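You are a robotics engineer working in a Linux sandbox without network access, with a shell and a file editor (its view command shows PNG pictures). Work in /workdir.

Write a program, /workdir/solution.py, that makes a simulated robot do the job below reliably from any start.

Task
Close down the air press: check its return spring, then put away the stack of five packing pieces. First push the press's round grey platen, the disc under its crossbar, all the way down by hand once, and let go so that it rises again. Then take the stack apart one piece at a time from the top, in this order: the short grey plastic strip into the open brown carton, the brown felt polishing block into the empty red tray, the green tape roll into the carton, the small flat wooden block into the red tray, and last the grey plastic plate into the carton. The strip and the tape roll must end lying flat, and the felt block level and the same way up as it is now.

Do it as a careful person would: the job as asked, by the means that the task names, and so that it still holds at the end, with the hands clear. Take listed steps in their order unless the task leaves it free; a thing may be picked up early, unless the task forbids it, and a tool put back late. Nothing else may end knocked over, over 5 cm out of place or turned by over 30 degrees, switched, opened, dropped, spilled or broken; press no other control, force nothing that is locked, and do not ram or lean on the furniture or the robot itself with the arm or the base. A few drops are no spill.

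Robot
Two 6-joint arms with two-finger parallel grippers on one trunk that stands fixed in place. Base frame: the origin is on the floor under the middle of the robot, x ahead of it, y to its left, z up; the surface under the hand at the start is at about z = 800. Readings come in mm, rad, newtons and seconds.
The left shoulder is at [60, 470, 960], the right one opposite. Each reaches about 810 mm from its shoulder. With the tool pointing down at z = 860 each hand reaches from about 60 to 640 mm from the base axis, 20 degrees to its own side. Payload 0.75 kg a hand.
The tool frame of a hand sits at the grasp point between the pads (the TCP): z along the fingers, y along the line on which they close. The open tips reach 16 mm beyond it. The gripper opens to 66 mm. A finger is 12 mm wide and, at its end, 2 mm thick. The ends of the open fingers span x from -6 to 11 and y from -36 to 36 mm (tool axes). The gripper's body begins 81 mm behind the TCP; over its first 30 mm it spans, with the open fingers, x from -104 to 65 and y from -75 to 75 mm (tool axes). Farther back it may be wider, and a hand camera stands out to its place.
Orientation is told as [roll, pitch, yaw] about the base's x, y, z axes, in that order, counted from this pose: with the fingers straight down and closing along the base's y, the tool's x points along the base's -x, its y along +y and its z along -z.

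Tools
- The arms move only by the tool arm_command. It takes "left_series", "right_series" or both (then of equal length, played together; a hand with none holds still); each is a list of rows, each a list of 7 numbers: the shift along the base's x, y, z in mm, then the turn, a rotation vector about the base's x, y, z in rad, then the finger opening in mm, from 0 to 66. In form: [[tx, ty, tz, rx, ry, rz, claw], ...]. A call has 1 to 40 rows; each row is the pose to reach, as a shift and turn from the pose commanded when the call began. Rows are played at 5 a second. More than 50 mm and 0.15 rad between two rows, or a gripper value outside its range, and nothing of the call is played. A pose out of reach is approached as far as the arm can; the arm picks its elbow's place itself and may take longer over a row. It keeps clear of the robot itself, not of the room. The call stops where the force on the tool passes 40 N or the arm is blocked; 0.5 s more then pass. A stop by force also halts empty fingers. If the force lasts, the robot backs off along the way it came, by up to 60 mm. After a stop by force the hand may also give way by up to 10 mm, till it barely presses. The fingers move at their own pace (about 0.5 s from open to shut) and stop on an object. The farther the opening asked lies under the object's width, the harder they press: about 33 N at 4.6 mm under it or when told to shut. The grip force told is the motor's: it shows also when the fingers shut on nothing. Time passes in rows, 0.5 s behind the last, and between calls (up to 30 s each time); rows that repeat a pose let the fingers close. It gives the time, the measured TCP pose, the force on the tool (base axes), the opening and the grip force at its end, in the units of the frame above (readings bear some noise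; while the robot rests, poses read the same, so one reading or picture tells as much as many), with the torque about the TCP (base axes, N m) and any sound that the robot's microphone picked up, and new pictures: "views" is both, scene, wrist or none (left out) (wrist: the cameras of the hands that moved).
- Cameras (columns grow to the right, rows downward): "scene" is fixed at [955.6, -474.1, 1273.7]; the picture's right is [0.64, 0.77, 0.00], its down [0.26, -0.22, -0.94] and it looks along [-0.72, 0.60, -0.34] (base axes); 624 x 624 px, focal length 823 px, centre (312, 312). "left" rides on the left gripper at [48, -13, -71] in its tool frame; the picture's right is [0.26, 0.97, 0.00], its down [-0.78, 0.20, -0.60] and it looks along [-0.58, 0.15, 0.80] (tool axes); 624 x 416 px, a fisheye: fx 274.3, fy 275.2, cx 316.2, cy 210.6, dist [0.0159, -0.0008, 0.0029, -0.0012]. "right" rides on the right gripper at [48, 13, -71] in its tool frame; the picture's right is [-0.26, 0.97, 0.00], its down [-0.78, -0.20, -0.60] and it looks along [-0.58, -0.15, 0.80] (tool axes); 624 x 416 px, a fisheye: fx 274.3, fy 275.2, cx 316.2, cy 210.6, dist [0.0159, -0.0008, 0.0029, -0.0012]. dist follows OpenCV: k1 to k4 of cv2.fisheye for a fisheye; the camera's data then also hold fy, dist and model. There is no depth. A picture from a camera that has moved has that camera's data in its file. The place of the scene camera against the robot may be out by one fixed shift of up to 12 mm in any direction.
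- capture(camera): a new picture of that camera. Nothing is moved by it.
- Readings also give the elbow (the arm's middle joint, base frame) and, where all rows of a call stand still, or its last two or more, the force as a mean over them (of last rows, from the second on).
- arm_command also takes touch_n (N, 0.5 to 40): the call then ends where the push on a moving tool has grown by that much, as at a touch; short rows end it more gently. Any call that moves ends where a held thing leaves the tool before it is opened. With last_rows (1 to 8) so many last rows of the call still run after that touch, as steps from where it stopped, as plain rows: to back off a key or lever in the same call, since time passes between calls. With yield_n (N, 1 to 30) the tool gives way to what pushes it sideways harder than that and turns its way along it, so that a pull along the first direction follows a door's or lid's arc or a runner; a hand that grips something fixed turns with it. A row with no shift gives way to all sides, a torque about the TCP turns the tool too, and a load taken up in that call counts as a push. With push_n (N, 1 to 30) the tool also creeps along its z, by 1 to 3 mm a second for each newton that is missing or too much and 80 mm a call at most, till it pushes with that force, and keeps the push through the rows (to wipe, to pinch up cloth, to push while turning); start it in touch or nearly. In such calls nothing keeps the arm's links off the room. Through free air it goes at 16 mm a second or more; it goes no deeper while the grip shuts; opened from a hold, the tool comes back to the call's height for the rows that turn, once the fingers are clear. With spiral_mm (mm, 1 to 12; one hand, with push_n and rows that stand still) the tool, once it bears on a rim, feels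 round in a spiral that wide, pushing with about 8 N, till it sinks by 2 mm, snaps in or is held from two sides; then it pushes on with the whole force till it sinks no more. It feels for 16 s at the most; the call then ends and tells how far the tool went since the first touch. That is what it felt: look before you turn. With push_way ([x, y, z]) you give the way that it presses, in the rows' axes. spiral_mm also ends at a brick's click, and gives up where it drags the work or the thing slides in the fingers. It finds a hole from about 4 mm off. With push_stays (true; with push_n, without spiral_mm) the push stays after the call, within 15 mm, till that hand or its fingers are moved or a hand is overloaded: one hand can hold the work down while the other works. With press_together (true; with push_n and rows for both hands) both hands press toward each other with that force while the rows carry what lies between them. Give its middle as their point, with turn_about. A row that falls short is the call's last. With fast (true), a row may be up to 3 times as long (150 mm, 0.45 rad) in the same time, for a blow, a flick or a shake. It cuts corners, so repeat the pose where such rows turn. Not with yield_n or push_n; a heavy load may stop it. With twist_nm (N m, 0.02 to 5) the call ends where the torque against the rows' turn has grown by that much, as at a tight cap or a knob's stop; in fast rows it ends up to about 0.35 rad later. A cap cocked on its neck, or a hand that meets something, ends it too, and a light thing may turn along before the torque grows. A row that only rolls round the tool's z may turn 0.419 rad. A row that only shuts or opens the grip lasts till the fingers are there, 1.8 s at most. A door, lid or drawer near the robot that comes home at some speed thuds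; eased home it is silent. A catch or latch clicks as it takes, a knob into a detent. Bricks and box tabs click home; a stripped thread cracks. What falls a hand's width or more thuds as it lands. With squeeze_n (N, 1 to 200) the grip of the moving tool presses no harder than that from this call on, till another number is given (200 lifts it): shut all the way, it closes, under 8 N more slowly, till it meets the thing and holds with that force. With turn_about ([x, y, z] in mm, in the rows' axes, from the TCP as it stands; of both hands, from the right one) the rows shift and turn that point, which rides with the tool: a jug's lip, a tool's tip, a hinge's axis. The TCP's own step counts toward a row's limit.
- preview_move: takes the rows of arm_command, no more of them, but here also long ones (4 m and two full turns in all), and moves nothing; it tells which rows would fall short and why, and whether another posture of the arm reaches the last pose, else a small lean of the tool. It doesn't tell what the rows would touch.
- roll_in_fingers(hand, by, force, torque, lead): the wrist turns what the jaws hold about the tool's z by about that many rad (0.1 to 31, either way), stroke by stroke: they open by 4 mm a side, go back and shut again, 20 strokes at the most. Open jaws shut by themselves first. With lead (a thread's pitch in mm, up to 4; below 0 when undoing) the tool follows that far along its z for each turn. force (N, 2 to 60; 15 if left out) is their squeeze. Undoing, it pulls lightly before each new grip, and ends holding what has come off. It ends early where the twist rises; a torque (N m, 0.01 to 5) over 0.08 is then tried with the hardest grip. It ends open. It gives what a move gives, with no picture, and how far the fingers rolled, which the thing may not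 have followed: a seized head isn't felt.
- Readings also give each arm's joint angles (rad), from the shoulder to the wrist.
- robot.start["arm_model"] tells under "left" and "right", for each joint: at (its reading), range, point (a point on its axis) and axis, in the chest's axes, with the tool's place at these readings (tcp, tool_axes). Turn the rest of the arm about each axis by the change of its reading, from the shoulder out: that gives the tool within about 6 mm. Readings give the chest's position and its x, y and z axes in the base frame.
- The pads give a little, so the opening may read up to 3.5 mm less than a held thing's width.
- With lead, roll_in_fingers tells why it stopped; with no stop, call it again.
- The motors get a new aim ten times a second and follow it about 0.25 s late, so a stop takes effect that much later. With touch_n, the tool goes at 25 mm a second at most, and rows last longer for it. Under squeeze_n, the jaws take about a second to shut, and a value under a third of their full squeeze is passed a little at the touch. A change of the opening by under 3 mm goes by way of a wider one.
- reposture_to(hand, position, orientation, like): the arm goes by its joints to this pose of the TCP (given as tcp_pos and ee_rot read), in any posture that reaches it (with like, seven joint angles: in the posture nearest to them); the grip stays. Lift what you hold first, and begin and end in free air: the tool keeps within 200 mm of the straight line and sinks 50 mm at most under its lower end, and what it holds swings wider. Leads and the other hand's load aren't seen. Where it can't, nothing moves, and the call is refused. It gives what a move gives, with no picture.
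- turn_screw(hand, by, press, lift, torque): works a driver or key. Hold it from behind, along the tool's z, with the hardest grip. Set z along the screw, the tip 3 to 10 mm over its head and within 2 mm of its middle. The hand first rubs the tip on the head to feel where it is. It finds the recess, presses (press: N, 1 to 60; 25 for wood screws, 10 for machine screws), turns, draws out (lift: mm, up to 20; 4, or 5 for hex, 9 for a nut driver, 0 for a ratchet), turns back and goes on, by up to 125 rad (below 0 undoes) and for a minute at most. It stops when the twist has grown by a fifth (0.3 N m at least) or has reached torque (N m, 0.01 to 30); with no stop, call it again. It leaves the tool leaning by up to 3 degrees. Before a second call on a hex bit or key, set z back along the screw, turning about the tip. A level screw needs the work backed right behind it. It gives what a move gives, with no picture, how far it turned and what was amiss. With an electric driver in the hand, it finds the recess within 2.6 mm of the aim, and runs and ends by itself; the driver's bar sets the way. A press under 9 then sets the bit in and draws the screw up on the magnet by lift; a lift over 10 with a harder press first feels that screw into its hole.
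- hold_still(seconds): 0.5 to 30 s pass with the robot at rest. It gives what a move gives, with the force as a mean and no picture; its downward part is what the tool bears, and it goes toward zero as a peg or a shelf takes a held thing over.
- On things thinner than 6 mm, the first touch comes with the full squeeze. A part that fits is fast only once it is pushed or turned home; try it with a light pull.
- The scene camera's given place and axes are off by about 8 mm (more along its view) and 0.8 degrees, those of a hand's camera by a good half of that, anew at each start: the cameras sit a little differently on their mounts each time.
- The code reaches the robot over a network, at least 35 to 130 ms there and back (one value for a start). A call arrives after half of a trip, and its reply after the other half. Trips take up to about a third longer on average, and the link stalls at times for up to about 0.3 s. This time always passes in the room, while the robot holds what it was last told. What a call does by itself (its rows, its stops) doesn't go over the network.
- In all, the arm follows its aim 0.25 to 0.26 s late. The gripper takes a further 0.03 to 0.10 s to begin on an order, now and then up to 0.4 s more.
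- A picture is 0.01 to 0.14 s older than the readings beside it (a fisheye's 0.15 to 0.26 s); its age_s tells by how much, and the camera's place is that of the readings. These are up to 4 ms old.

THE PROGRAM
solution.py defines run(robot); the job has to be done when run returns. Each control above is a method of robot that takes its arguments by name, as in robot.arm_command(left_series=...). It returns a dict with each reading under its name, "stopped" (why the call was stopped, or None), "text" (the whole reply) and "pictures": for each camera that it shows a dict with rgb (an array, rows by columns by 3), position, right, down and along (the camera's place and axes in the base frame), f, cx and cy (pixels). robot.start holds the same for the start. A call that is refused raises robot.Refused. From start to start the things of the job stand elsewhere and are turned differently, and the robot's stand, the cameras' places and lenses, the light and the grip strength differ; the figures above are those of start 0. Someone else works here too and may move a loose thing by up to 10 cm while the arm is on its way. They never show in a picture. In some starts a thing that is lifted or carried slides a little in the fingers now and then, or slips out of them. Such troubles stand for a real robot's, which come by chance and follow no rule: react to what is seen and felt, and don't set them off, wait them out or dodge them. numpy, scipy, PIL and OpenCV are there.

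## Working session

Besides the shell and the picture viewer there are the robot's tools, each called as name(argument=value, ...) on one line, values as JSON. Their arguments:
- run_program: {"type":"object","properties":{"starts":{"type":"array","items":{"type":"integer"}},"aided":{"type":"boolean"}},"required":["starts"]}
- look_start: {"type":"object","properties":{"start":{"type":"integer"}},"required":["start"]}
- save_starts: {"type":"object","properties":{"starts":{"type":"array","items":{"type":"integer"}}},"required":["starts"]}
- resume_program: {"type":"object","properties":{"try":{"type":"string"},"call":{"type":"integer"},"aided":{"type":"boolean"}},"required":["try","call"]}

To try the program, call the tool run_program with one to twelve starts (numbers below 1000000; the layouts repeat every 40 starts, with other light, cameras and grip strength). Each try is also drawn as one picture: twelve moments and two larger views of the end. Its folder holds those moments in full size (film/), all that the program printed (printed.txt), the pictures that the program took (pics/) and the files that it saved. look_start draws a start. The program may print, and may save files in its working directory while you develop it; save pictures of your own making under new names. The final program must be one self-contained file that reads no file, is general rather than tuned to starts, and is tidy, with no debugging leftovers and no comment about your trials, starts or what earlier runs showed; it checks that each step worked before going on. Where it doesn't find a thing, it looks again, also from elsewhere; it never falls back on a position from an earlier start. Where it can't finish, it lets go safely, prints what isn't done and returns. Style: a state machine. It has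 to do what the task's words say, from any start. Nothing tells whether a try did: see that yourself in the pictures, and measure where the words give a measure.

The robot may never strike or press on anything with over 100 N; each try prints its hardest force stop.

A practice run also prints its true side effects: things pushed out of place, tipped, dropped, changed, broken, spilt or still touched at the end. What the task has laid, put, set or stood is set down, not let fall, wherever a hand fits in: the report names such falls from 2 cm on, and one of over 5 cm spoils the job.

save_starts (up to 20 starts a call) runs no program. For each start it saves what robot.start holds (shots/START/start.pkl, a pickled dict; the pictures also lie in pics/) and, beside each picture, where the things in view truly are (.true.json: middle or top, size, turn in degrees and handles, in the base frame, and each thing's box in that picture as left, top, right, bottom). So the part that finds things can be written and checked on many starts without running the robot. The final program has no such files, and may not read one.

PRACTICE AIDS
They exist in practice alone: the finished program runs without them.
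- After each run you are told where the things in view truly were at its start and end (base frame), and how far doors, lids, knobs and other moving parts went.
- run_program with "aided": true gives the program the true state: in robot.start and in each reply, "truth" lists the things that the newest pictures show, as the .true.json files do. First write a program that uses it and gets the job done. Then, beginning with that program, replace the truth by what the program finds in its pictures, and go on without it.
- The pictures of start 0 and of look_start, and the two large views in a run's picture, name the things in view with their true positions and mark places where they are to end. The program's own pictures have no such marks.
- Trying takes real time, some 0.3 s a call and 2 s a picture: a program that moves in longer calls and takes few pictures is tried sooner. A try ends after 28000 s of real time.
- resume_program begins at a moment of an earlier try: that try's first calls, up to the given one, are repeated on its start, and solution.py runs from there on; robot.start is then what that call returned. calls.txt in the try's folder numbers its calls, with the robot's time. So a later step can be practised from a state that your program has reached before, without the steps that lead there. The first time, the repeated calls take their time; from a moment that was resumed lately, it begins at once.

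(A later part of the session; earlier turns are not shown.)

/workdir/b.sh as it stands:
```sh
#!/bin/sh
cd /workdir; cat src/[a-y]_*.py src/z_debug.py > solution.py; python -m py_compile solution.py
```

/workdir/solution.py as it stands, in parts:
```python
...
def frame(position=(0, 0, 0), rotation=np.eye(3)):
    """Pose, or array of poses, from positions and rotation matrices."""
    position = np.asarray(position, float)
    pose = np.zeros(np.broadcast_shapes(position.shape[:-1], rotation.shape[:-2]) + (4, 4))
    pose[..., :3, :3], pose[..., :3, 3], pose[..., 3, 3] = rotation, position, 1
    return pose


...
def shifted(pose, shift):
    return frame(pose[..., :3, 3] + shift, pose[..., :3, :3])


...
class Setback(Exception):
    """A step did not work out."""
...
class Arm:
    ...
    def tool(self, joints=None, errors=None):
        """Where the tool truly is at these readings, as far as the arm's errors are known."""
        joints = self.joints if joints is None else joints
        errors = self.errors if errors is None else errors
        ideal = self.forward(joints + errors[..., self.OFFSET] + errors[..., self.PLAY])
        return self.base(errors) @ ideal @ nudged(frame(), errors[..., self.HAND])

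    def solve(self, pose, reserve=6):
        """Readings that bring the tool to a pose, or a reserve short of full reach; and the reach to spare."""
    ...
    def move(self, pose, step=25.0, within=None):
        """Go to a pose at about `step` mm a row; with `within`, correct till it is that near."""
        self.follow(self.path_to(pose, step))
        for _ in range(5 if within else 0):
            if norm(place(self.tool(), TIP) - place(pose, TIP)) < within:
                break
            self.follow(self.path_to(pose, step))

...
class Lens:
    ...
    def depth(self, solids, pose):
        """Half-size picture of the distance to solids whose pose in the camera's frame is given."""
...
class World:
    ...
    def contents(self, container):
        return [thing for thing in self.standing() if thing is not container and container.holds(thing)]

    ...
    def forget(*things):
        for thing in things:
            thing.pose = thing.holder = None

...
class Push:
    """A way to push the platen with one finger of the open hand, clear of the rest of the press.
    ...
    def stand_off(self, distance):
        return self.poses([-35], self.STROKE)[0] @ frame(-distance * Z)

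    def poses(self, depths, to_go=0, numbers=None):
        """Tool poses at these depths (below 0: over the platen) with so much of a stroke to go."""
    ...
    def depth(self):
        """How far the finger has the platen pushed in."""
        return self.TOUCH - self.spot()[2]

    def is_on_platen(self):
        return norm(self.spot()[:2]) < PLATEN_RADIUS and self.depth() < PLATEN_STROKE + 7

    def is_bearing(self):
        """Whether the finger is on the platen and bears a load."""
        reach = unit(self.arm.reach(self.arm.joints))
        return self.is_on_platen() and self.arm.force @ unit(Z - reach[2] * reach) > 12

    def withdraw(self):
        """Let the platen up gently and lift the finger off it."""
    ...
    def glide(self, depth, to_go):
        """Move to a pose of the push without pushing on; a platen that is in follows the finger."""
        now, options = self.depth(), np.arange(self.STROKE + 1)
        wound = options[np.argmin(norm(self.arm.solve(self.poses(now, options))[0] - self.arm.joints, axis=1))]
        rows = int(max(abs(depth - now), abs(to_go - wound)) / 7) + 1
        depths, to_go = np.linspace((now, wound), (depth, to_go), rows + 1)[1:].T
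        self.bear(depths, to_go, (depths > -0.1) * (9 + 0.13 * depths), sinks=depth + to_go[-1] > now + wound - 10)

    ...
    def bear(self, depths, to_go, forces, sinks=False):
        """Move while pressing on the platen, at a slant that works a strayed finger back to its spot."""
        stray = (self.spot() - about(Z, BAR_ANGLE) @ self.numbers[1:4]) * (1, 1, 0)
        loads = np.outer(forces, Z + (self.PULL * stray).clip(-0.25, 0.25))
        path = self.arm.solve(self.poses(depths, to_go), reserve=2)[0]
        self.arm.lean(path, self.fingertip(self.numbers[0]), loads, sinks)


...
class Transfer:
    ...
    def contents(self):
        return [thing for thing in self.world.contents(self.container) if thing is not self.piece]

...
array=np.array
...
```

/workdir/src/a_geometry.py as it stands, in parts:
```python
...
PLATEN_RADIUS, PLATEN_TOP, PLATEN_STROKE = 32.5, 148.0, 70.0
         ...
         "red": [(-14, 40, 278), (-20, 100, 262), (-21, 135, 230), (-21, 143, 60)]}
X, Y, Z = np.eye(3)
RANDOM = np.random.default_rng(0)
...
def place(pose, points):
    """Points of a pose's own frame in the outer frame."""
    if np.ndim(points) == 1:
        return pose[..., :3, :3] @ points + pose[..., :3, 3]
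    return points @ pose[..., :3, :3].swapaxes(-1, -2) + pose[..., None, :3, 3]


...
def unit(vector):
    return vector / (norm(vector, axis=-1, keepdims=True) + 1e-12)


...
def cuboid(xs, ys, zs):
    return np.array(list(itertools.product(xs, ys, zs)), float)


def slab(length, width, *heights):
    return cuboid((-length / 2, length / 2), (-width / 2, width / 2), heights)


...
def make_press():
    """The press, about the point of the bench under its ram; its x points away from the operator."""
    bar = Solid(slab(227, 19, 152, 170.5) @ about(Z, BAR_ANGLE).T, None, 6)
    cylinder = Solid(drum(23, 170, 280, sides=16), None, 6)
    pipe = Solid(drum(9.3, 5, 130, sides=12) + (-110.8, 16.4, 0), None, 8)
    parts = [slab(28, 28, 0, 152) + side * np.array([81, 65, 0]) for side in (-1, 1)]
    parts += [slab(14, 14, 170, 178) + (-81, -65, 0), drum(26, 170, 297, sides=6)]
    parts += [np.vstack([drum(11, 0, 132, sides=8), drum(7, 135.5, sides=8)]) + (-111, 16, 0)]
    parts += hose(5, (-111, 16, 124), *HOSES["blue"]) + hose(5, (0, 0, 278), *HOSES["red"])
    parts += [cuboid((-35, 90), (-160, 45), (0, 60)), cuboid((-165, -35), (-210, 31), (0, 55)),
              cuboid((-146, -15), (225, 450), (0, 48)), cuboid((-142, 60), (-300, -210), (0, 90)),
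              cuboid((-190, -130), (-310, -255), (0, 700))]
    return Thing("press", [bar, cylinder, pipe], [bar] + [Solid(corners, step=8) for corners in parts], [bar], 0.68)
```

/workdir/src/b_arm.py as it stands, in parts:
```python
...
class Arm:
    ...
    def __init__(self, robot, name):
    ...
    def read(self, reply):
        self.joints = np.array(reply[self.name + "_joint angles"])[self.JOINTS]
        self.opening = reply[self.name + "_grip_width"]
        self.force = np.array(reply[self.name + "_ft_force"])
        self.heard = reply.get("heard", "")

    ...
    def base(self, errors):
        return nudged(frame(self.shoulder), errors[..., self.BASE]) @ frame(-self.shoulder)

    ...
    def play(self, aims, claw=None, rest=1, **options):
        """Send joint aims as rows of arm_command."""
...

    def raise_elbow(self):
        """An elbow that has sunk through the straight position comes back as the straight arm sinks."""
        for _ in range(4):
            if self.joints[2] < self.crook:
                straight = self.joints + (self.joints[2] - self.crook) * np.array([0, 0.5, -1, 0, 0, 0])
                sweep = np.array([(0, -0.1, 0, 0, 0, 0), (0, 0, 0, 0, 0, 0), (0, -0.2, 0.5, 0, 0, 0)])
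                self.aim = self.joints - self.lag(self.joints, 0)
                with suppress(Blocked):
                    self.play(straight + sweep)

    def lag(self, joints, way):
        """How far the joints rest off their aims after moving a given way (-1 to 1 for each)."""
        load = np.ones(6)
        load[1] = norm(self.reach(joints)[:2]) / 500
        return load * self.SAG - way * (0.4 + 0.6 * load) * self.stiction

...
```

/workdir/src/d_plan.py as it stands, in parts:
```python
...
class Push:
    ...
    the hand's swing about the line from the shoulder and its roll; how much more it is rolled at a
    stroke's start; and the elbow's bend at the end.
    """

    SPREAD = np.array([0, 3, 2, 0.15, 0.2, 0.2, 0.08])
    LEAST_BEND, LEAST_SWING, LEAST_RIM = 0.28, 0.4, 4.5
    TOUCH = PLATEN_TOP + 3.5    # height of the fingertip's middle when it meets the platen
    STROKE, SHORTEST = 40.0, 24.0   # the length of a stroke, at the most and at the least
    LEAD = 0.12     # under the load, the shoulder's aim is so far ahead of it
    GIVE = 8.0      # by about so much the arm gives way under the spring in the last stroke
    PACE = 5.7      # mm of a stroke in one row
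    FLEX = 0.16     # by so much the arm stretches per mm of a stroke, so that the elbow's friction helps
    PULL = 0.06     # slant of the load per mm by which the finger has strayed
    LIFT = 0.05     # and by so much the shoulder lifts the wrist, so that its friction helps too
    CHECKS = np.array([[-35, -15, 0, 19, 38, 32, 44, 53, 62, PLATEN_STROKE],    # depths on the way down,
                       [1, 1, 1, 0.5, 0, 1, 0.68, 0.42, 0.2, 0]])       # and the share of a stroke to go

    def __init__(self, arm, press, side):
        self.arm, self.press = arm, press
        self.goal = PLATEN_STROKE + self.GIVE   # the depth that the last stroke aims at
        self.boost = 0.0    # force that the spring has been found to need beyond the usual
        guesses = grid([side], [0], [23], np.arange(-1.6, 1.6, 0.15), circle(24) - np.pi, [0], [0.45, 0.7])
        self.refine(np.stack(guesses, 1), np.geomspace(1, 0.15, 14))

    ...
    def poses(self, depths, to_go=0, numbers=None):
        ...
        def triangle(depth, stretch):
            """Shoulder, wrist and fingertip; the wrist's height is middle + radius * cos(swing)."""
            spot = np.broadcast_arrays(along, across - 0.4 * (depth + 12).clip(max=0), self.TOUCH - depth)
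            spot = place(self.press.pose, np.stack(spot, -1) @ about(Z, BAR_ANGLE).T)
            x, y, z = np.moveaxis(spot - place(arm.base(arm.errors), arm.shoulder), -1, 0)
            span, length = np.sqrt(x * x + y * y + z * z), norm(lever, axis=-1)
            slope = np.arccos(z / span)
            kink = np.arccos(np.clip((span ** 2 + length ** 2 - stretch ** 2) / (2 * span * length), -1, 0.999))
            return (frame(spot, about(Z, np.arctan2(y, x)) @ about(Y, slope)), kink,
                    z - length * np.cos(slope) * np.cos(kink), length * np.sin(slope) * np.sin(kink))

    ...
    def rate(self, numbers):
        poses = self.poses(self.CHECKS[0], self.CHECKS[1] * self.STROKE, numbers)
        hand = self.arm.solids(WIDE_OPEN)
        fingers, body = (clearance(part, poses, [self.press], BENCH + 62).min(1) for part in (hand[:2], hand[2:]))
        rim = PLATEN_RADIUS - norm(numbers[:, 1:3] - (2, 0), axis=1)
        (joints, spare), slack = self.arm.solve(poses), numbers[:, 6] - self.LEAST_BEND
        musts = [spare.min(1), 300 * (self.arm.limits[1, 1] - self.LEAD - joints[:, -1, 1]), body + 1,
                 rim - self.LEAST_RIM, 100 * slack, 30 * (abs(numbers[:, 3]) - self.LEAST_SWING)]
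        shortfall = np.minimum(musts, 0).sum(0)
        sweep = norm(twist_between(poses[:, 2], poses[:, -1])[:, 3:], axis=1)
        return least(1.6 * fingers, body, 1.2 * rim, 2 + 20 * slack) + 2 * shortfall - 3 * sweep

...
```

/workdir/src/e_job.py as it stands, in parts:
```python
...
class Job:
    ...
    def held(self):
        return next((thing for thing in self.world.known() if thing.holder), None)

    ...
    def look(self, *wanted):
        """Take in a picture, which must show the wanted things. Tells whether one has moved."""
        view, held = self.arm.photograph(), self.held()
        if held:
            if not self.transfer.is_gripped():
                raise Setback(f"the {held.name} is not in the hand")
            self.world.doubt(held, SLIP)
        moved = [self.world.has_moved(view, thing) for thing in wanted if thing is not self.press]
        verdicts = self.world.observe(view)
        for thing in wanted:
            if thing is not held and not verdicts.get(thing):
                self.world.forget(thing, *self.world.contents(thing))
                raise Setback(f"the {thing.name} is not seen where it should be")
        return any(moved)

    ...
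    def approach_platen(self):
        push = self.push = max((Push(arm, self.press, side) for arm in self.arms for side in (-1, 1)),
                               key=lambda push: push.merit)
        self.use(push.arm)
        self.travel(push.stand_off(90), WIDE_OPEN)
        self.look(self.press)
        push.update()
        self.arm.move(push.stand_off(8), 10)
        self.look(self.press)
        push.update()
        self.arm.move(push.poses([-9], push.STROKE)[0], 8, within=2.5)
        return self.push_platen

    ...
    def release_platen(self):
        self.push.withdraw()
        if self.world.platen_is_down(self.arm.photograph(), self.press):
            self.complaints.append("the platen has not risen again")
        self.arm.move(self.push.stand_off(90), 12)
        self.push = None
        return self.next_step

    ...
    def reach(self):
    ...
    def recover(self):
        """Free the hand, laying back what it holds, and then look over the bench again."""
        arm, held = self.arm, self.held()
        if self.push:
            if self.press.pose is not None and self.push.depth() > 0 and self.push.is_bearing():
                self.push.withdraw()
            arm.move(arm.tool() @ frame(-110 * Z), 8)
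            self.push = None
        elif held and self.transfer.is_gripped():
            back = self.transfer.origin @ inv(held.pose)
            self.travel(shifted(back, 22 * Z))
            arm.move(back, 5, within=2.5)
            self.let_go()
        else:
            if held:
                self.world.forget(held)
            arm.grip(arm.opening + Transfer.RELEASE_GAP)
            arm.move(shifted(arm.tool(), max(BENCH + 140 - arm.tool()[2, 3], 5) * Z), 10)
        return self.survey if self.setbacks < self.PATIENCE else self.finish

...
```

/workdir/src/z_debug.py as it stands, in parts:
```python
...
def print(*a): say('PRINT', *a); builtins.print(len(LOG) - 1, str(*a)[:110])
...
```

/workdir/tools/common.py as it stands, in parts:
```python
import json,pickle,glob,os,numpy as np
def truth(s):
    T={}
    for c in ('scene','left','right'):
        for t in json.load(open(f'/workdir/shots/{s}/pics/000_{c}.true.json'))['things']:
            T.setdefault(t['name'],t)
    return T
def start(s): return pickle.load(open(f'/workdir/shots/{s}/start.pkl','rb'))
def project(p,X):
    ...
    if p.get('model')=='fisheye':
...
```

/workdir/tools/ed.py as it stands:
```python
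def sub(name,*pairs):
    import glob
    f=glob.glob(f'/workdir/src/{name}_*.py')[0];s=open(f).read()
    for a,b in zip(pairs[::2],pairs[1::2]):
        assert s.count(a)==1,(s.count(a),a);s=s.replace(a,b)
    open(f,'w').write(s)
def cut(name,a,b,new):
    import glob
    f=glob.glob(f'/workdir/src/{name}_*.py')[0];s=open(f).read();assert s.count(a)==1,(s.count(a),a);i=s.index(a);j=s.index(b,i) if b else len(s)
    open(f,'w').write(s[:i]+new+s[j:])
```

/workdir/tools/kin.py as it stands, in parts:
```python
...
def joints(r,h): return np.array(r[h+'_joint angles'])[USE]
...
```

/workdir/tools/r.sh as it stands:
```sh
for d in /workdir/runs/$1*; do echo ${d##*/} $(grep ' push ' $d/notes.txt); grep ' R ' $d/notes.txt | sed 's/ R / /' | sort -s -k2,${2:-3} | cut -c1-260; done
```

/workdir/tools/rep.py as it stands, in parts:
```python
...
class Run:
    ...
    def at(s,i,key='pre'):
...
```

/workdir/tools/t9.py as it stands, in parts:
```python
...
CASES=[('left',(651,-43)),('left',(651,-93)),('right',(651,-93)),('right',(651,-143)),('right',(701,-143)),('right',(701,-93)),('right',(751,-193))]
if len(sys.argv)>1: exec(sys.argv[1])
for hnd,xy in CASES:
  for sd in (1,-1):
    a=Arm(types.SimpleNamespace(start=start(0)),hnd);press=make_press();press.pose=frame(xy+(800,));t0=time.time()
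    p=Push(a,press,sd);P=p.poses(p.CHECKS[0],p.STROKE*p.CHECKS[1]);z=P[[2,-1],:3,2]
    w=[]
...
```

```bash
cd /workdir; cat > tmp/e.py <<'E'
from ed import *
cut('b','    def raise_elbow(self):','    def lag(','''    def raise_elbow(self):
        """An elbow that has sunk through the straight position comes back as the straight arm sinks."""
        if self.joints[2] < self.crook:
            path = np.tile(self.joints, (3, 1))
            path[:, 1] -= 0.25, 0.15, 0.4
            path[:, 2] = self.crook, self.crook, self.crook + 0.5
            self.aim = self.joints - self.lag(self.joints, 0)
            self.play(path)

''')
sub('e','''        arm, held = self.arm, self.held()
        if self.push:''','''        arm, held = self.arm, self.held()
        arm.raise_elbow()
        if self.push:''')
E
PYTHONPATH=tools python tmp/e.py; cat tmp/f2.py; cat tools/t37.py | head -40
```

```text
exec(open('/workdir/tools/rep.py').read().split("if __name__")[0])
T=[]
R=Run(sys.argv[1]);ids=sorted({k for k,_ in R.S})
last=[k for k in ids if (k,'post') in R.S and R.S[k,'post']['poses'][-1] is not None][int(sys.argv[2])]
job,w,v0=R.at(last,'post');print(ids[:20],last)
for i in map(int,sys.argv[3:]):
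    v=R.view(job,i);k=2
    im=cv2.resize((255*(v.rgb/255.)**.7).astype('u1'),None,fx=k,fy=k,interpolation=cv2.INTER_CUBIC)
    M=w.to_camera(v)@job.press.pose
    for j,so in enumerate(job.press.body):
        for u in (v.lens.pixels(place(M,so.points))+.5)*k-.5: cv2.circle(im,(int(u[0]*16),int(u[1]*16)),12,[(0,255,255),(255,255,0),(0,255,0),(255,0,255)][j%4],-1,cv2.LINE_AA,4)
    T.append(im[::-1,::-1])
sheet(T,1)
exec(open('/workdir/tools/rep.py').read().split("if __name__")[0])
R=Run('052_start81');ids=[i for i in R.pics if 'right' in R.L[i]['pictures']][5:]
V=[]
for i in ids:
    job,w,v=R.at(i,'post');V.append((v,w.to_camera(v)@job.press.pose))
if sys.argv[1]=='raw':
    print(ids,job.press.pose[:3,3]);sheet([np.ascontiguousarray((255*(v.rgb[::-1,::-1]/255.)**.7).astype('u1')) for v,M in V[:9]],3)
if sys.argv[1]=='sweep':
    x0,x1,y0,y1=-160,120,-320,-40;k=1.5
    xs,ys=np.meshgrid(np.arange(x0,x1,1/k),np.arange(y1,y0,-1/k));C=[];I=[];H=np.arange(0,140,2.)
    masks=[]
    for v,M in V:
        f=v.lens.depth(v.arm.solids(66)[:5],w.to_camera(v,held=True));f=cv2.erode(np.where(v.lens.blind,0,f),np.ones((9,9)));masks.append(cv2.resize((f>1000).astype('f4'),None,fx=2,fy=2))
    for z in H:
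        P=np.stack([xs,ys,xs*0+z],-1).reshape(-1,3);A=[];W=[]
        for (v,M),m in zip(V,masks):
            u=v.lens.pixels(place(M,P)).reshape(xs.shape+(2,)).astype('f4')
            A.append(cv2.remap(cv2.GaussianBlur(v.rgb.astype('f4'),(0,0),.6),u,None,cv2.INTER_LINEAR));W.append(cv2.remap(m,u,None,cv2.INTER_NEAREST))
        A=np.array(A);W=np.array(W)[...,None]+1e-6;mean=(A*W).sum(0)/W.sum(0);I.append(mean)
        C.append(cv2.GaussianBlur(((np.minimum(abs(A-mean),25)*W).sum(0)/W.sum(0)).mean(-1),(0,0),5))
    best=np.argmin(C,0);T=[]
    def deco(im,s):
        im=np.ascontiguousarray(im)
        for t in range(-500,300,50):
            cv2.line(im,(int((t-x0)*k),0),(int((t-x0)*k),2000),(0,160,0));cv2.putText(im,str(t),(int((t-x0)*k)+2,12),0,.4,(0,255,255))
            cv2.line(im,(0,int((y1-t)*k)),(2000,int((y1-t)*k)),(0,160,0));cv2.putText(im,str(t),(0,int((y1-t)*k)-2),0,.4,(0,255,255))
        cv2.putText(im,s,(40,30),0,.6,(255,255,0));return im
    for z in (70,80,86,92,100): T.append(deco((255*(I[z//2]/200.).clip(0,1)**.7).astype('u1'),str(z)))
    hm=cv2.applyColorMap((H[best]*1.8).astype('u1'),cv2.COLORMAP_JET)[...,::-1].copy()
    for r in range(10,420,24):
        for c in range(10,420,30): cv2.putText(hm,str(int(H[best[r,c]])),(c-9,r+4),0,.35,(0,0,0))
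    sheet(T+[hm],3)
```

```bash
cd /workdir; cp -r src tmp/src_preflank; cat > tmp/e.py <<'E'
from ed import *
sub('a','''              cuboid((-146, -15), (225, 450), (0, 48)), cuboid((-142, 60), (-300, -210), (0, 90)),
              cuboid((-190, -130), (-310, -255), (0, 700))]''',
'''              cuboid((-146, -15), (225, 450), (0, 48)), cuboid((-142, -15), (-310, -220), (0, 90)),
              cuboid((-30, 70), (-195, -72), (0, 72)), cuboid((-28, 60), (-320, -197), (0, 105)),
              slab(30, 30, 0, 700) + POLE]''',
'''X, Y, Z = np.eye(3)''','''POLE = np.array([-161.0, -291.0, 0.0])
X, Y, Z = np.eye(3)''')
sub('d','def __init__(self, arm, press, side):','def __init__(self, arm, press, side, flank):',
'[side], [0], [23],','[side], [0], [23 * flank],',
'across - 0.4 * (depth + 12).clip(max=0)','across * (1 - (depth + 12).clip(max=0) / 60)',
'''        rim = PLATEN_RADIUS - norm(numbers''','''        wrists, pole = place(poses, -self.arm.hand * Z), place(self.press.pose, POLE)
        wrists, pole = ((point - place(self.arm.base(self.arm.errors), self.arm.shoulder)) * (1, 1, 0) for point in (wrists, pole))
        body = np.minimum(body, abs(np.cross(unit(wrists), pole)[..., 2]).min(1) - self.POLE_GAP)
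        rim = PLATEN_RADIUS - norm(numbers''',
'''    LEAD = 0.12''','''    POLE_GAP = 48.0
    LEAD = 0.12''')
E
PYTHONPATH=tools python tmp/e.py; sed -i 's/  for sd in (1,-1):/  for sd,fl in COMBOS:/; s/Push(a,press,sd)/Push(a,press,sd,fl)/; s/^if len(sys.argv)/COMBOS=[(1,1),(-1,1),(1,-1),(-1,-1)]\nif len(sys.argv)/' tools/t9.py; python tools/t9.py "CASES=CASES[2:]+[('right',(651,-43))];COMBOS=COMBOS[2:]"
```

```text
r (651, -93) -0.1 [  1.  -4. -27.] [  30. -122.   -3.   50.] tilt [78. 61.] 1.4:4-1@9 1.6:7-3@9 1.9:5-1@9 2.7:7-0@9
r (651, -93) 1.2 [ -1.   9. -22.] [ 29.  72. -21.  37.] tilt [76. 56.] 2.4:4-1@4 2.4:6-0@9 3.5:9-1@9 4.8:0-0@4
r (651, -143) 5.0 [  1.  13. -22.] [  36. -122.   -5.   33.] tilt [76. 55.] 6.9:1-0@2 7.2:4-1@4 7.2:7-3@9 7.3:1-4@1
r (651, -143) 5.6 [ -1.   7. -22.] [ 35.  68. -12.  37.] tilt [73. 53.] 6.7:0-0@2 7.1:9-1@9 7.2:6-0@9 7.3:0-4@1
r (701, -143) 4.1 [  1.  -6. -23.] [  47. -139.   -4.   32.] tilt [85. 66.] 5.6:0-4@4 6.0:1-1@1 6.0:5-1@9 6.4:1-17@9
r (701, -143) 1.9 [ -1.  -9. -23.] [ 40.  65. -30.  27.] tilt [81. 59.] 3.6:6-0@9 4.3:9-1@9 6.1:4-1@9 6.3:2-1@4
r (701, -93) 1.0 [  1.  -7. -24.] [  41. -130.   -9.   30.] tilt [86. 66.] 2.5:4-1@9 3.2:5-1@9 3.5:1-0@1 3.8:1-1@9
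r (701, -93) -1.2 [ -1.  -5. -21.] [ 43.  68. -25.  26.] tilt [85. 65.] 0.1:7-18@7 0.2:6-0@9 0.5:4-1@9 0.5:9-1@9
r (751, -193) -13.3 [  1.  -8. -14.] [-40.  -8.   9.  24.] tilt [85. 63.] -4.4:6-1@9 -4.3:4-5@4 -4.3:4-6@5 -4.3:9-6@5
r (751, -193) -7.4 [ -1.  -9. -25.] [ 31.  51. -15.  21.] tilt [82. 60.] -2.6:9-1@9 -2.5:6-0@8 -2.3:9-0@9 -2.2:4-1@9
r (651, -43) -1.5 [  1.  -3. -25.] [  37. -130.  -33.   50.] tilt [88. 71.] -0.1:5-1@9 1.1:0-0@9 1.3:1-17@9 1.5:5-0@9
r (651, -43) -7.6 [ -1.  -2. -18.] [ 35.  66. -25.  46.] tilt [85. 67.] -2.8:6-0@9 -2.5:9-1@9 -0.5:4-1@9 0.8:0-17@9
```

```bash
cd /workdir; cat > tmp/e.py <<'E'
from ed import *
sub('d','''        return self.poses([-35], self.STROKE)[0] @ frame(-distance * Z)
''','''        pose = self.poses([-35], self.STROKE)[0]
        return shifted(pose, distance * (0.6 * Z - unit(self.arm.reach(self.arm.solve(pose)[0]))))
''')
sub('e','''max((Push(arm, self.press, side) for arm in self.arms for side in (-1, 1)),
                               key=''','''max((Push(arm, self.press, side, flank) for arm in self.arms
                                for side in (-1, 1) for flank in {1, arm.side}), key=''',
'''            if self.press.pose is not None and self.push.depth() > 0 and self.push.is_bearing():
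                self.push.withdraw()
            arm.move(arm.tool() @ frame(-110 * Z), 8)
''','''            self.push.withdraw()
            arm.move(self.push.stand_off(90), 8)
''',
'''                self.world.forget(thing, *self.world.contents(thing))
                raise Setback(f"the {thing.name} is not seen''','''                self.world.forget(thing, *self.world.contents(thing))
                raise Setback(f"the {thing.name} is not seen''',
'push = self.push = max(','push = max(',
'''        self.arm.move(push.poses([-9], push.STROKE)[0], 8, within=2.5)
''','''        self.push = push
        self.arm.move(push.poses([-9], push.STROKE)[0], 8, within=2.5)
''')
sub('d','''        self.bear(depths, to_go, (depths > -0.1) * (9 + 0.13 * depths), sinks''','''        forces = (depths > -0.1) * (9 + 0.13 * depths) * self.is_on_platen()
        self.bear(depths, to_go, forces, sinks''',
'''        path = self.arm.solve(self.poses(depths, to_go), reserve=2)[0]
''','''        poses = shifted(self.poses(depths, to_go), 0 if self.is_on_platen() else 1.3 * stray)
        path = self.arm.solve(poses, reserve=2)[0]
''')
E
PYTHONPATH=tools python tmp/e.py; grep -n "max((Push" -A2 src/e_job.py; ./b.sh; cat tmp/exp18.py >> solution.py; echo "REPS=8;VARIANTS=[dict(GIVE=g,SHORTEST=s) for g,s in ((7,24),)]" >> solution.py
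```

```text
147:        push = max((Push(arm, self.press, side, flank) for arm in self.arms
148-                                for side in (-1, 1) for flank in {1, arm.side}), key=lambda push: push.merit)
149-        self.use(push.arm)
```

run_program(starts=[203,212,228], aided=true)

```text
start 203: the program ran to its end; ended at 418 s after 54 calls; force stops 0; side effects: none; picture: runs/059_start203/film.png
truly, at the start (base frame, mm): press platen middle [701.0, -93.0, 946.0], slid to -0.0 (shut 0.0, open 70.0); short grey plastic strip middle [410.0, -80.0, 882.0], turned -90.0 degrees; coaster carton middle [466.0, 76.0, 822.0], turned -171.0 degrees; felt polishing block middle [410.0, -80.0, 858.0], turned -90.0 degrees; red parts tray middle [349.0, -269.0, 816.0], turned 163.0 degrees; insulating tape middle [410.0, -80.0, 832.0], turned -90.0 degrees; wooden packing piece middle [410.0, -80.0, 819.0], turned -90.0 degrees; grey plastic plate middle [410.0, -80.0, 807.0], turned -90.0 degrees; clamp pad middle [577.0, -184.0, 830.0], slid to -0.0 (shut 0.0, open 30.0); pine blank middle [622.0, 197.0, 834.0], turned -88.0 degrees
truly, at the end (base frame, mm): press platen middle [701.0, -93.0, 946.0], slid to -0.0 (shut 0.0, open 70.0); short grey plastic strip middle [410.0, -80.0, 882.0], turned -90.0 degrees; coaster carton middle [466.0, 76.0, 822.0], turned -171.0 degrees; felt polishing block middle [410.0, -80.0, 858.0], turned -90.0 degrees; red parts tray middle [349.0, -269.0, 816.0], turned 163.0 degrees; insulating tape middle [410.0, -80.0, 832.0], turned -90.0 degrees; wooden packing piece middle [410.0, -80.0, 819.0], turned -90.0 degrees; grey plastic plate middle [410.0, -80.0, 807.0], turned -90.0 degrees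; clear acrylic offcut middle [494.0, -454.0, 755.0], turned -108.0 degrees; long grey plastic bar middle [570.0, -531.0, 809.0], turned -90.0 degrees
truly, parts that move: press platen slides from 0 (shut) to 70 (open) mm: -0 at the start, -0 to -0 on the way, -0 at the end; clamp pad slides from 0 (shut) to 30 (open) mm: -0 at the start, -0 to -0 on the way, -0 at the end; fittings drawer slides from 0 (shut) to 340 (open) mm: 0 at the start, 0 to 0 on the way, 0 at the end; transfer pusher slides from 0 (shut) to 122 (open) mm: -0 at the start, -0 to -0 on the way, -0 at the end
25 Setback in 'approach_platen': stopped in row 38 (right hand): the arm was blocked (forearm on something outsid
30 Setback in 'approach_platen': stopped in row 15 (right hand): the arm was blocked (forearm on something outsid
35 Setback in 'approach_platen': stopped in row 19 (right hand): the arm was blocked (forearm on something outsid
40 Setback in 'approach_platen': stopped in row 27 (right hand): the arm was blocked (forearm on something outsid
45 Setback in 'approach_platen': stopped in row 30 (right hand): the arm was blocked (forearm on something outsid
50 Setback in 'approach_platen': stopped in row 28 (right hand): the arm was blocked (forearm on something outsid
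54 Not done: the platen is not pushed all the way down; the strip is not laid in the carton; the felt block is no

start 212: the program ran to its end; ended at 388 s after 51 calls; force stops 1, the hardest at 40 N; side effects: none; picture: runs/059_start212/film.png
truly, at the start (base frame, mm): press platen middle [701.0, -93.0, 946.0], slid to -0.0 (shut 0.0, open 70.0); short grey plastic strip middle [410.0, -80.0, 882.0], turned -90.0 degrees; coaster carton middle [431.0, 130.0, 822.0], turned 83.0 degrees; felt polishing block middle [410.0, -80.0, 858.0], turned -90.0 degrees; red parts tray middle [378.0, -245.0, 816.0], turned -113.0 degrees; insulating tape middle [410.0, -80.0, 832.0], turned -90.0 degrees; wooden packing piece middle [410.0, -80.0, 819.0], turned -90.0 degrees; grey plastic plate middle [410.0, -80.0, 807.0], turned -90.0 degrees; clamp pad middle [577.0, -184.0, 830.0], slid to -0.0 (shut 0.0, open 30.0); pine blank middle [622.0, 197.0, 834.0], turned -88.0 degrees
truly, at the end (base frame, mm): press platen middle [701.0, -93.0, 946.0], slid to -0.0 (shut 0.0, open 70.0); short grey plastic strip middle [410.0, -80.0, 882.0], turned -90.0 degrees; coaster carton middle [431.0, 130.0, 822.0], turned 83.0 degrees; felt polishing block middle [410.0, -80.0, 858.0], turned -90.0 degrees; red parts tray middle [378.0, -245.0, 816.0], turned -113.0 degrees; insulating tape middle [410.0, -80.0, 832.0], turned -90.0 degrees; wooden packing piece middle [410.0, -80.0, 819.0], turned -90.0 degrees; grey plastic plate middle [410.0, -80.0, 807.0], turned -90.0 degrees; clear acrylic offcut middle [494.0, -454.0, 755.0], turned -108.0 degrees; long grey plastic bar middle [570.0, -531.0, 809.0], turned -90.0 degrees
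truly, parts that move: press platen slides from 0 (shut) to 70 (open) mm: -0 at the start, -0 to -0 on the way, -0 at the end; clamp pad slides from 0 (shut) to 30 (open) mm: -0 at the start, -0 to -0 on the way, -0 at the end; fittings drawer slides from 0 (shut) to 340 (open) mm: 0 at the start, 0 to 0 on the way, 0 at the end; transfer pusher slides from 0 (shut) to 122 (open) mm: -0 at the start, -0 to -0 on the way, -0 at the end
26 Setback in 'approach_platen': stopped in row 10 (right hand): the arm was blocked (forearm on something outsid
29 Setback in 'approach_platen': stopped in row 4 (right hand): the arm was blocked; the commanded pose is now th
34 Setback in 'approach_platen': stopped in row 9 (right hand): the arm was blocked; the commanded pose is now th
38 Setback in 'approach_platen': stopped in row 35 (right hand): the arm was blocked; the commanded pose is now t
42 Setback in 'approach_platen': stopped in row 33 (right hand): the arm was blocked (forearm on something outsid
47 Setback in 'approach_platen': stopped in row 17 (right hand): the arm was blocked; the commanded pose is now t
51 Not done: the platen is not pushed all the way down; the strip is not laid in the carton; the felt block is no

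start 228: the program ran to its end; ended at 366 s after 51 calls; force stops 0; side effects: none; picture: runs/059_start228/film.png
truly, at the start (base frame, mm): press platen middle [701.0, -93.0, 946.0], slid to -0.0 (shut 0.0, open 70.0); short grey plastic strip middle [410.0, -80.0, 882.0], turned -90.0 degrees; coaster carton middle [437.0, 65.0, 822.0], turned -52.0 degrees; felt polishing block middle [410.0, -80.0, 858.0], turned -90.0 degrees; red parts tray middle [373.0, -236.0, 816.0], turned -80.0 degrees; insulating tape middle [410.0, -80.0, 832.0], turned -90.0 degrees; wooden packing piece middle [410.0, -80.0, 819.0], turned -90.0 degrees; grey plastic plate middle [410.0, -80.0, 807.0], turned -90.0 degrees; clamp pad middle [577.0, -184.0, 830.0], slid to -0.0 (shut 0.0, open 30.0); fittings drawer middle [406.0, -7.0, 675.0], slid to 0.0 (shut 0.0, open 340.0)
truly, at the end (base frame, mm): press platen middle [701.0, -93.0, 946.0], slid to -0.0 (shut 0.0, open 70.0); short grey plastic strip middle [410.0, -80.0, 882.0], turned -90.0 degrees; coaster carton middle [437.0, 65.0, 822.0], turned -52.0 degrees; felt polishing block middle [410.0, -80.0, 858.0], turned -90.0 degrees; red parts tray middle [373.0, -236.0, 816.0], turned -80.0 degrees; insulating tape middle [410.0, -80.0, 832.0], turned -90.0 degrees; wooden packing piece middle [410.0, -80.0, 819.0], turned -90.0 degrees; grey plastic plate middle [410.0, -80.0, 807.0], turned -90.0 degrees; clear acrylic offcut middle [494.0, -454.0, 755.0], turned -108.0 degrees
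truly, parts that move: press platen slides from 0 (shut) to 70 (open) mm: -0 at the start, -0 to -0 on the way, -0 at the end; clamp pad slides from 0 (shut) to 30 (open) mm: -0 at the start, -0 to -0 on the way, -0 at the end; fittings drawer slides from 0 (shut) to 340 (open) mm: 0 at the start, 0 to 0 on the way, 0 at the end; transfer pusher slides from 0 (shut) to 122 (open) mm: -0 at the start, -0 to -0 on the way, -0 at the end
25 Setback in 'approach_platen': stopped in row 35 (right hand): the arm was blocked; the commanded pose is now t
27 Setback in 'recover': stopped in row 3 (right hand): the arm was blocked; the commanded pose is now the measur
32 Setback in 'approach_platen': stopped in row 13 (right hand): the arm was blocked (forearm on something outsid
37 Setback in 'approach_platen': stopped in row 22 (right hand): the arm was blocked (forearm on something outsid
42 Setback in 'approach_platen': stopped in row 15 (right hand): the arm was blocked (forearm on something outsid
47 Setback in 'approach_platen': stopped in row 16 (right hand): the arm was blocked (forearm on something outsid
51 Not done: the platen is not pushed all the way down; the strip is not laid in the carton; the felt block is no
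```

```bash
cd /workdir; sh tools/r.sh 059
```

```text
059_start203
059_start212
059_start228
```

```bash
cd /workdir; cat > tmp/g4.py <<'E'
exec(open('/workdir/tools/rep.py').read().split("if __name__")[0])
np.set_printoptions(precision=0)
for s in (203,212,228):
  R=Run(f'059_start{s}')
  for k,r in enumerate(R.L[:36]):
    if r.get('stopped') or (k>22 and r.get('pictures')):
        i=max(x[0] for x in R.S if x[1]=='post' and x[0]<=k);job,w,v=R.at(i,'post');a=job.arms[0];a.read(r)
        M=inv(job.press.pose);wr=place(M@a.tool(),-a.hand*Z);sh=place(M@a.base(a.errors),a.shoulder);u=unit((wr-sh)*(1,1,0))
        print(s,k,bool(r['stopped']),a.joints*100,'wrist',wr,'tcp',(M@a.tool())[:3,3],'lat %.0f behind wrist %.0f'%(np.cross(u,POLE-sh)[2],u@(wr-POLE)),a.force)
E
python tmp/g4.py
```

```text
203 25 True [ 25.  36. 133. 172.  81. 115.] wrist [-191. -255.  382.] tcp [-100.  -78.  380.] lat -42 behind wrist -20 [3. 1. 2.]
203 30 True [ 25.  36. 131. 173.  83. 110.] wrist [-190. -257.  390.] tcp [-101.  -78.  395.] lat -41 behind wrist -20 [3. 1. 2.]
203 35 True [ 25.  36. 136. 176.  80. 164.] wrist [-192. -256.  372.] tcp [-98. -80. 373.] lat -42 behind wrist -21 [-1.  0.  1.]
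212 24 True [  16.   16.   96.  103.  116. -179.] wrist [-277. -312.  579.] tcp [-188. -141.  526.] lat 2 behind wrist -118 [ 2.  2. -2.]
212 26 True [ 25.  38. 126. 169.  88. 121.] wrist [-199. -256.  400.] tcp [-112.  -77.  404.] lat -43 behind wrist -28 [-5. -1. -2.]
212 29 True [ 25.  38. 123. 166.  88. 125.] wrist [-200. -255.  411.] tcp [-114.  -75.  415.] lat -45 behind wrist -28 [11.  2.  5.]
212 34 True [ 25.  38. 125. 169.  86.  80.] wrist [-200. -257.  406.] tcp [-109.  -79.  411.] lat -43 behind wrist -29 [-4. -1. -2.]
228 25 True [ 28.  39. 126. 163.  84.  74.] wrist [-196. -258.  391.] tcp [-103.  -82.  395.] lat -41 behind wrist -25 [-0.  2. 10.]
228 27 True [ 28.  39. 124. 159.  84.  67.] wrist [-196. -257.  399.] tcp [-103.  -80.  401.] lat -42 behind wrist -25 [13.  4.  7.]
228 32 True [ 29.  40. 132. 171.  83. 162.] wrist [-198. -254.  371.] tcp [-100.  -80.  377.] lat -45 behind wrist -26 [-13.  -2.  -6.]
```

View /workdir/runs/059_start212/film.png

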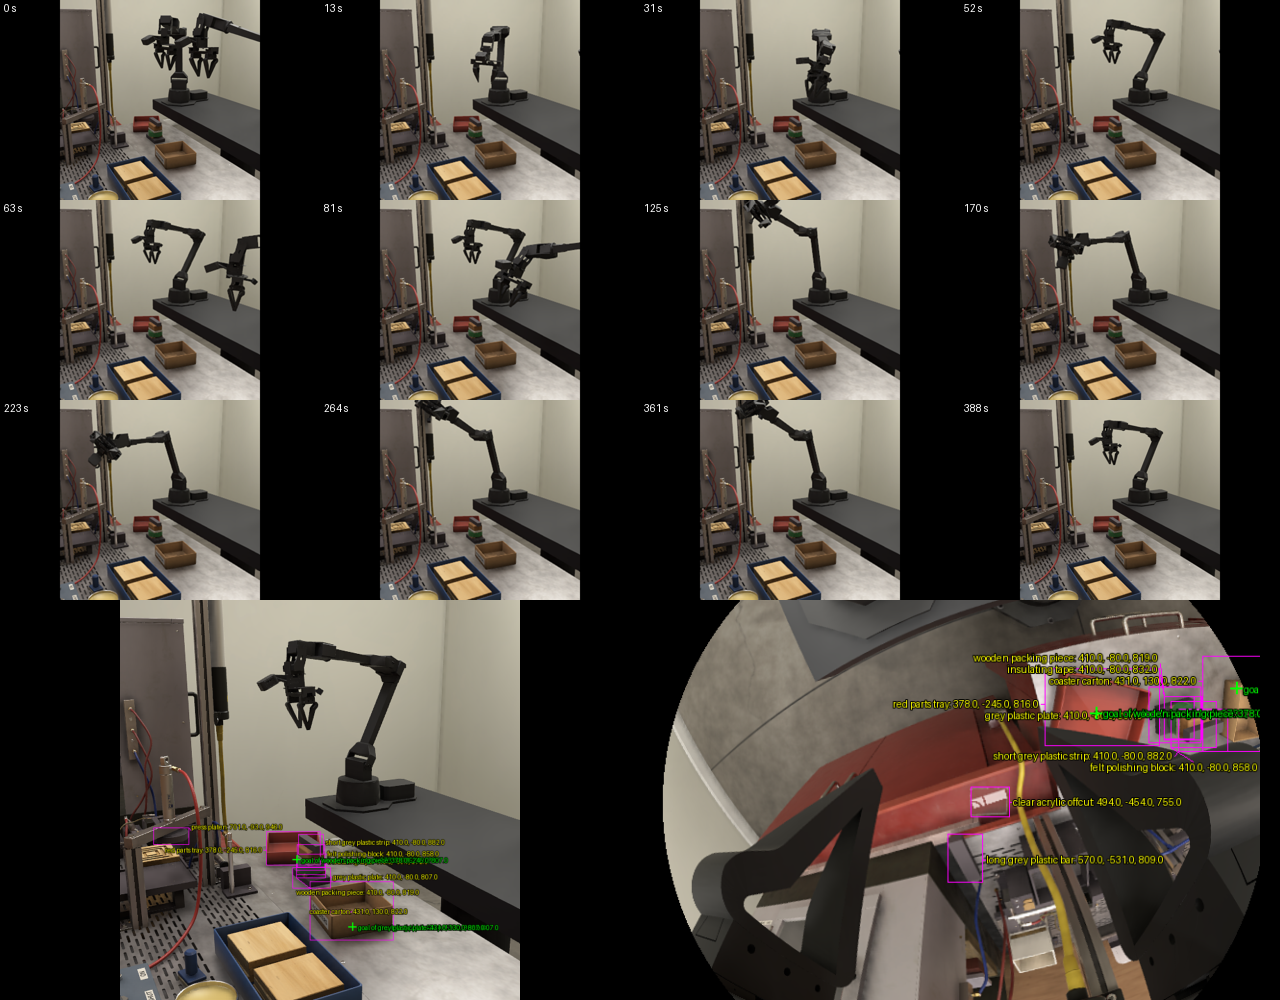

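```bash
cd /workdir; cp tmp/src_preflank/* src/; cat > tmp/e.py <<'E'
from ed import *
sub('a','''cuboid((-142, 60), (-300, -210), (0, 90)),
              cuboid((-190, -130), (-310, -255), (0, 700))]''','''cuboid((-142, 60), (-320, -200), (0, 100)),
              cuboid((-220, -145), (-322, -275), (0, 700))]''')
sub('e','''            if self.press.pose is not None and self.push.depth() > 0 and self.push.is_bearing():
                self.push.withdraw()
            arm.move(arm.tool() @ frame(-110 * Z), 8)
''','''            self.push.withdraw()
            arm.move(self.push.stand_off(90), 8)
''',
'''push = self.push = max((Push(arm, self.press, side) for arm in self.arms for side in (-1, 1)),
                               key''','''push = max((Push(arm, self.press, side) for arm in self.arms for side in (-1, 1)),
                   key''',
'''        self.arm.move(push.poses([-9], push.STROKE)[0], 8, within=2.5)
''','''        self.push = push
        self.arm.move(push.poses([-9], push.STROKE)[0], 8, within=2.5)
''')
sub('d','''        self.bear(depths, to_go, (depths > -0.1) * (9 + 0.13 * depths), sinks''','''        forces = (depths > -0.1) * (9 + 0.13 * depths) * self.is_on_platen()
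        self.bear(depths, to_go, forces, sinks''',
'''        path = self.arm.solve(self.poses(depths, to_go), reserve=2)[0]
''','''        poses = shifted(self.poses(depths, to_go), 0 if self.is_on_platen() else stray)
        path = self.arm.solve(poses, reserve=2)[0]
''')
E
PYTHONPATH=tools python tmp/e.py; sed -i 's/  for sd,fl in COMBOS:/  for sd in (1,-1):/; s/Push(a,press,sd,fl)/Push(a,press,sd)/' tools/t9.py; python - <<'E'
exec(open('/workdir/tools/dev.py').read())
# gap of the tray to the pole box over the layouts
for s in range(30):
    try: T=truth(s)
    except Exception as e: continue
    T={t['name']:t for t in T} if isinstance(T,list) else T
    if 'red parts tray' in T and 'grey plastic plate' in T:
        p=np.array(T['grey plastic plate']['centre'][:2])+(291,-13)
        print(s,(np.array(T['red parts tray']['centre'][:2])-p).round(),end='; ')
E
```

```text
0 [-341. -128.]; 1 [-356. -157.]; 2 [-314. -137.]; 3 [-352. -176.]; 4 [-349. -168.]; 5 [-316. -134.]; 6 [-332. -112.]; 7 [-333. -132.]; 8 [-327. -161.]; 9 [-323. -122.]; 10 [-322. -142.]; 11 [-328. -158.]; 12 [-323. -152.]; 13 [-330. -123.]; 14 [-309. -157.]; 15 [-322. -184.]; 16 [-360. -183.]; 17 [-335. -181.]; 18 [-321. -171.]; 19 [-374. -123.]; 20 [-331. -125.]; 21 [-321. -136.]; 22 [-313. -118.]; 23 [-365. -153.]; 24 [-338. -181.]; 25 [-309. -153.]; 26 [-334. -149.]; 27 [-310. -168.]; 28 [-328. -143.]; 29 [-356. -167.]; 
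```

```bash
cd /workdir; ./b.sh; cat tmp/exp18.py >> solution.py; echo "REPS=8;VARIANTS=[dict(GIVE=g,SHORTEST=s) for g,s in ((6,24),(6,32))]" >> solution.py
```

```text
(no output)
```

run_program(starts=[203,212,228], aided=true)

```text
start 203: the program ran to its end; ended at 517 s after 275 calls; force stops 106, the hardest at 49 N; side effects: none; picture: runs/060_start203/film.png
truly, at the start (base frame, mm): press platen middle [701.0, -93.0, 946.0], slid to -0.0 (shut 0.0, open 70.0); short grey plastic strip middle [410.0, -80.0, 882.0], turned -90.0 degrees; coaster carton middle [466.0, 76.0, 822.0], turned -171.0 degrees; felt polishing block middle [410.0, -80.0, 858.0], turned -90.0 degrees; red parts tray middle [349.0, -269.0, 816.0], turned 163.0 degrees; insulating tape middle [410.0, -80.0, 832.0], turned -90.0 degrees; wooden packing piece middle [410.0, -80.0, 819.0], turned -90.0 degrees; grey plastic plate middle [410.0, -80.0, 807.0], turned -90.0 degrees; clamp pad middle [577.0, -184.0, 830.0], slid to -0.0 (shut 0.0, open 30.0); pine blank middle [622.0, 197.0, 834.0], turned -88.0 degrees
truly, at the end (base frame, mm): press platen middle [701.0, -93.0, 946.0], slid to -0.0 (shut 0.0, open 70.0); short grey plastic strip middle [410.0, -80.0, 882.0], turned -90.0 degrees; coaster carton middle [466.0, 76.0, 822.0], turned -171.0 degrees; felt polishing block middle [410.0, -80.0, 858.0], turned -90.0 degrees; red parts tray middle [349.0, -269.0, 816.0], turned 163.0 degrees; insulating tape middle [410.0, -80.0, 832.0], turned -90.0 degrees; wooden packing piece middle [410.0, -80.0, 819.0], turned -90.0 degrees; grey plastic plate middle [410.0, -80.0, 807.0], turned -90.0 degrees; grooved pine coaster middle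 [719.0, -214.0, 864.0], turned -90.0 degrees; clamp pad middle [577.0, -184.0, 830.0], slid to -0.0 (shut 0.0, open 30.0); pine blank middle [622.0, 197.0, 834.0], turned -88.0 degrees; pine blank middle [621.0, 197.0, 822.0], turned -88.0 degrees; pine blank middle [622.0, 197.0, 810.0], turned -90.0 degrees; blue glue dauber middle [740.0, 195.0, 826.0], turned -80.0 degrees; black suction head middle [703.0, -345.0, 885.0], turned -90.0 degrees; blue parts box middle [620.0, 255.0, 822.0], turned -90.0 degrees
truly, parts that move: press platen slides from 0 (shut) to 70 (open) mm: -0 at the start, -0 to 68.7 on the way, -0 at the end; clamp pad slides from 0 (shut) to 30 (open) mm: -0 at the start, -0 to -0 on the way, -0 at the end; fittings drawer slides from 0 (shut) to 340 (open) mm: 0 at the start, 0 to 0 on the way, 0 at the end; transfer pusher slides from 0 (shut) to 122 (open) mm: -0 at the start, -0 to -0 on the way, -0 at the end; black vacuum lever turns from -25 (shut) to 25 (open) degrees: -25 at the start, -25 to -25 on the way, -25 at the end
272 Not done: the strip is not laid in the carton; the felt block is not laid in the red tray; the tape roll is no

start 212: the program ran to its end; ended at 617 s after 316 calls; force stops 117, the hardest at 48 N; side effects: none; picture: runs/060_start212/film.png
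truly, at the start (base frame, mm): press platen middle [701.0, -93.0, 946.0], slid to -0.0 (shut 0.0, open 70.0); short grey plastic strip middle [410.0, -80.0, 882.0], turned -90.0 degrees; coaster carton middle [431.0, 130.0, 822.0], turned 83.0 degrees; felt polishing block middle [410.0, -80.0, 858.0], turned -90.0 degrees; red parts tray middle [378.0, -245.0, 816.0], turned -113.0 degrees; insulating tape middle [410.0, -80.0, 832.0], turned -90.0 degrees; wooden packing piece middle [410.0, -80.0, 819.0], turned -90.0 degrees; grey plastic plate middle [410.0, -80.0, 807.0], turned -90.0 degrees; clamp pad middle [577.0, -184.0, 830.0], slid to -0.0 (shut 0.0, open 30.0); pine blank middle [622.0, 197.0, 834.0], turned -88.0 degrees
truly, at the end (base frame, mm): press platen middle [701.0, -93.0, 946.0], slid to -0.0 (shut 0.0, open 70.0); short grey plastic strip middle [410.0, -80.0, 882.0], turned -90.0 degrees; coaster carton middle [431.0, 130.0, 822.0], turned 83.0 degrees; felt polishing block middle [410.0, -80.0, 858.0], turned -90.0 degrees; red parts tray middle [378.0, -245.0, 816.0], turned -113.0 degrees; insulating tape middle [410.0, -80.0, 832.0], turned -90.0 degrees; wooden packing piece middle [410.0, -80.0, 819.0], turned -90.0 degrees; grey plastic plate middle [410.0, -80.0, 807.0], turned -90.0 degrees; grooved pine coaster middle [719.0, -215.0, 864.0], turned -90.0 degrees; clamp pad middle [577.0, -184.0, 830.0], slid to -0.0 (shut 0.0, open 30.0); pine blank middle [622.0, 197.0, 834.0], turned -88.0 degrees; pine blank middle [621.0, 197.0, 822.0], turned -88.0 degrees; pine blank middle [622.0, 197.0, 810.0], turned -90.0 degrees; blue glue dauber middle [740.0, 195.0, 826.0], turned -80.0 degrees; transfer pusher middle [731.0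, -319.0, 873.0], slid to -0.0 (shut 0.0, open 122.0); black suction head middle [703.0, -345.0, 885.0], turned -90.0 degrees
truly, parts that move: press platen slides from 0 (shut) to 70 (open) mm: -0 at the start, -0 to 70 on the way, -0 at the end; clamp pad slides from 0 (shut) to 30 (open) mm: -0 at the start, -0 to -0 on the way, -0 at the end; fittings drawer slides from 0 (shut) to 340 (open) mm: 0 at the start, 0 to 0 on the way, 0 at the end; transfer pusher slides from 0 (shut) to 122 (open) mm: -0 at the start, -0 to -0 on the way, -0 at the end
311 Not done: the strip is not laid in the carton; the felt block is not laid in the red tray; the tape roll is no

start 228: the program ran to its end; ended at 604 s after 256 calls; force stops 46, the hardest at 47 N; side effects: none; picture: runs/060_start228/film.png
truly, at the start (base frame, mm): press platen middle [701.0, -93.0, 946.0], slid to -0.0 (shut 0.0, open 70.0); short grey plastic strip middle [410.0, -80.0, 882.0], turned -90.0 degrees; coaster carton middle [437.0, 65.0, 822.0], turned -52.0 degrees; felt polishing block middle [410.0, -80.0, 858.0], turned -90.0 degrees; red parts tray middle [373.0, -236.0, 816.0], turned -80.0 degrees; insulating tape middle [410.0, -80.0, 832.0], turned -90.0 degrees; wooden packing piece middle [410.0, -80.0, 819.0], turned -90.0 degrees; grey plastic plate middle [410.0, -80.0, 807.0], turned -90.0 degrees; clamp pad middle [577.0, -184.0, 830.0], slid to -0.0 (shut 0.0, open 30.0); fittings drawer middle [406.0, -7.0, 675.0], slid to 0.0 (shut 0.0, open 340.0)
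truly, at the end (base frame, mm): press platen middle [701.0, -93.0, 946.0], slid to -0.0 (shut 0.0, open 70.0); short grey plastic strip middle [410.0, -80.0, 882.0], turned -90.0 degrees; coaster carton middle [437.0, 65.0, 822.0], turned -52.0 degrees; felt polishing block middle [410.0, -80.0, 858.0], turned -90.0 degrees; red parts tray middle [373.0, -236.0, 816.0], turned -80.0 degrees; insulating tape middle [410.0, -80.0, 832.0], turned -90.0 degrees; wooden packing piece middle [410.0, -80.0, 819.0], turned -90.0 degrees; grey plastic plate middle [410.0, -80.0, 807.0], turned -90.0 degrees; grooved pine coaster middle [719.0, -214.0, 864.0], turned -90.0 degrees; clamp pad middle [577.0, -184.0, 830.0], slid to -0.0 (shut 0.0, open 30.0); pine blank middle [622.0, 197.0, 834.0], turned -88.0 degrees; pine blank middle [621.0, 197.0, 822.0], turned -88.0 degrees; pine blank middle [622.0, 197.0, 810.0], turned -90.0 degrees; blue glue dauber middle [740.0, 195.0, 826.0], turned -80.0 degrees; transfer pusher middle [731.0, -319.0, 873.0], slid to -0.0 (shut 0.0, open 122.0); black suction head middle [703.0, -345.0, 885.0], turned -90.0 degrees
truly, parts that move: press platen slides from 0 (shut) to 70 (open) mm: -0 at the start, -0 to 70 on the way, -0 at the end; clamp pad slides from 0 (shut) to 30 (open) mm: -0 at the start, -0 to -0 on the way, -0 at the end; fittings drawer slides from 0 (shut) to 340 (open) mm: 0 at the start, 0 to 0 on the way, 0 at the end; transfer pusher slides from 0 (shut) to 122 (open) mm: -0 at the start, -0 to -0 on the way, -0 at the end
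242 Not done: the strip is not laid in the carton; the felt block is not laid in the red tray; the tape roll is no
```

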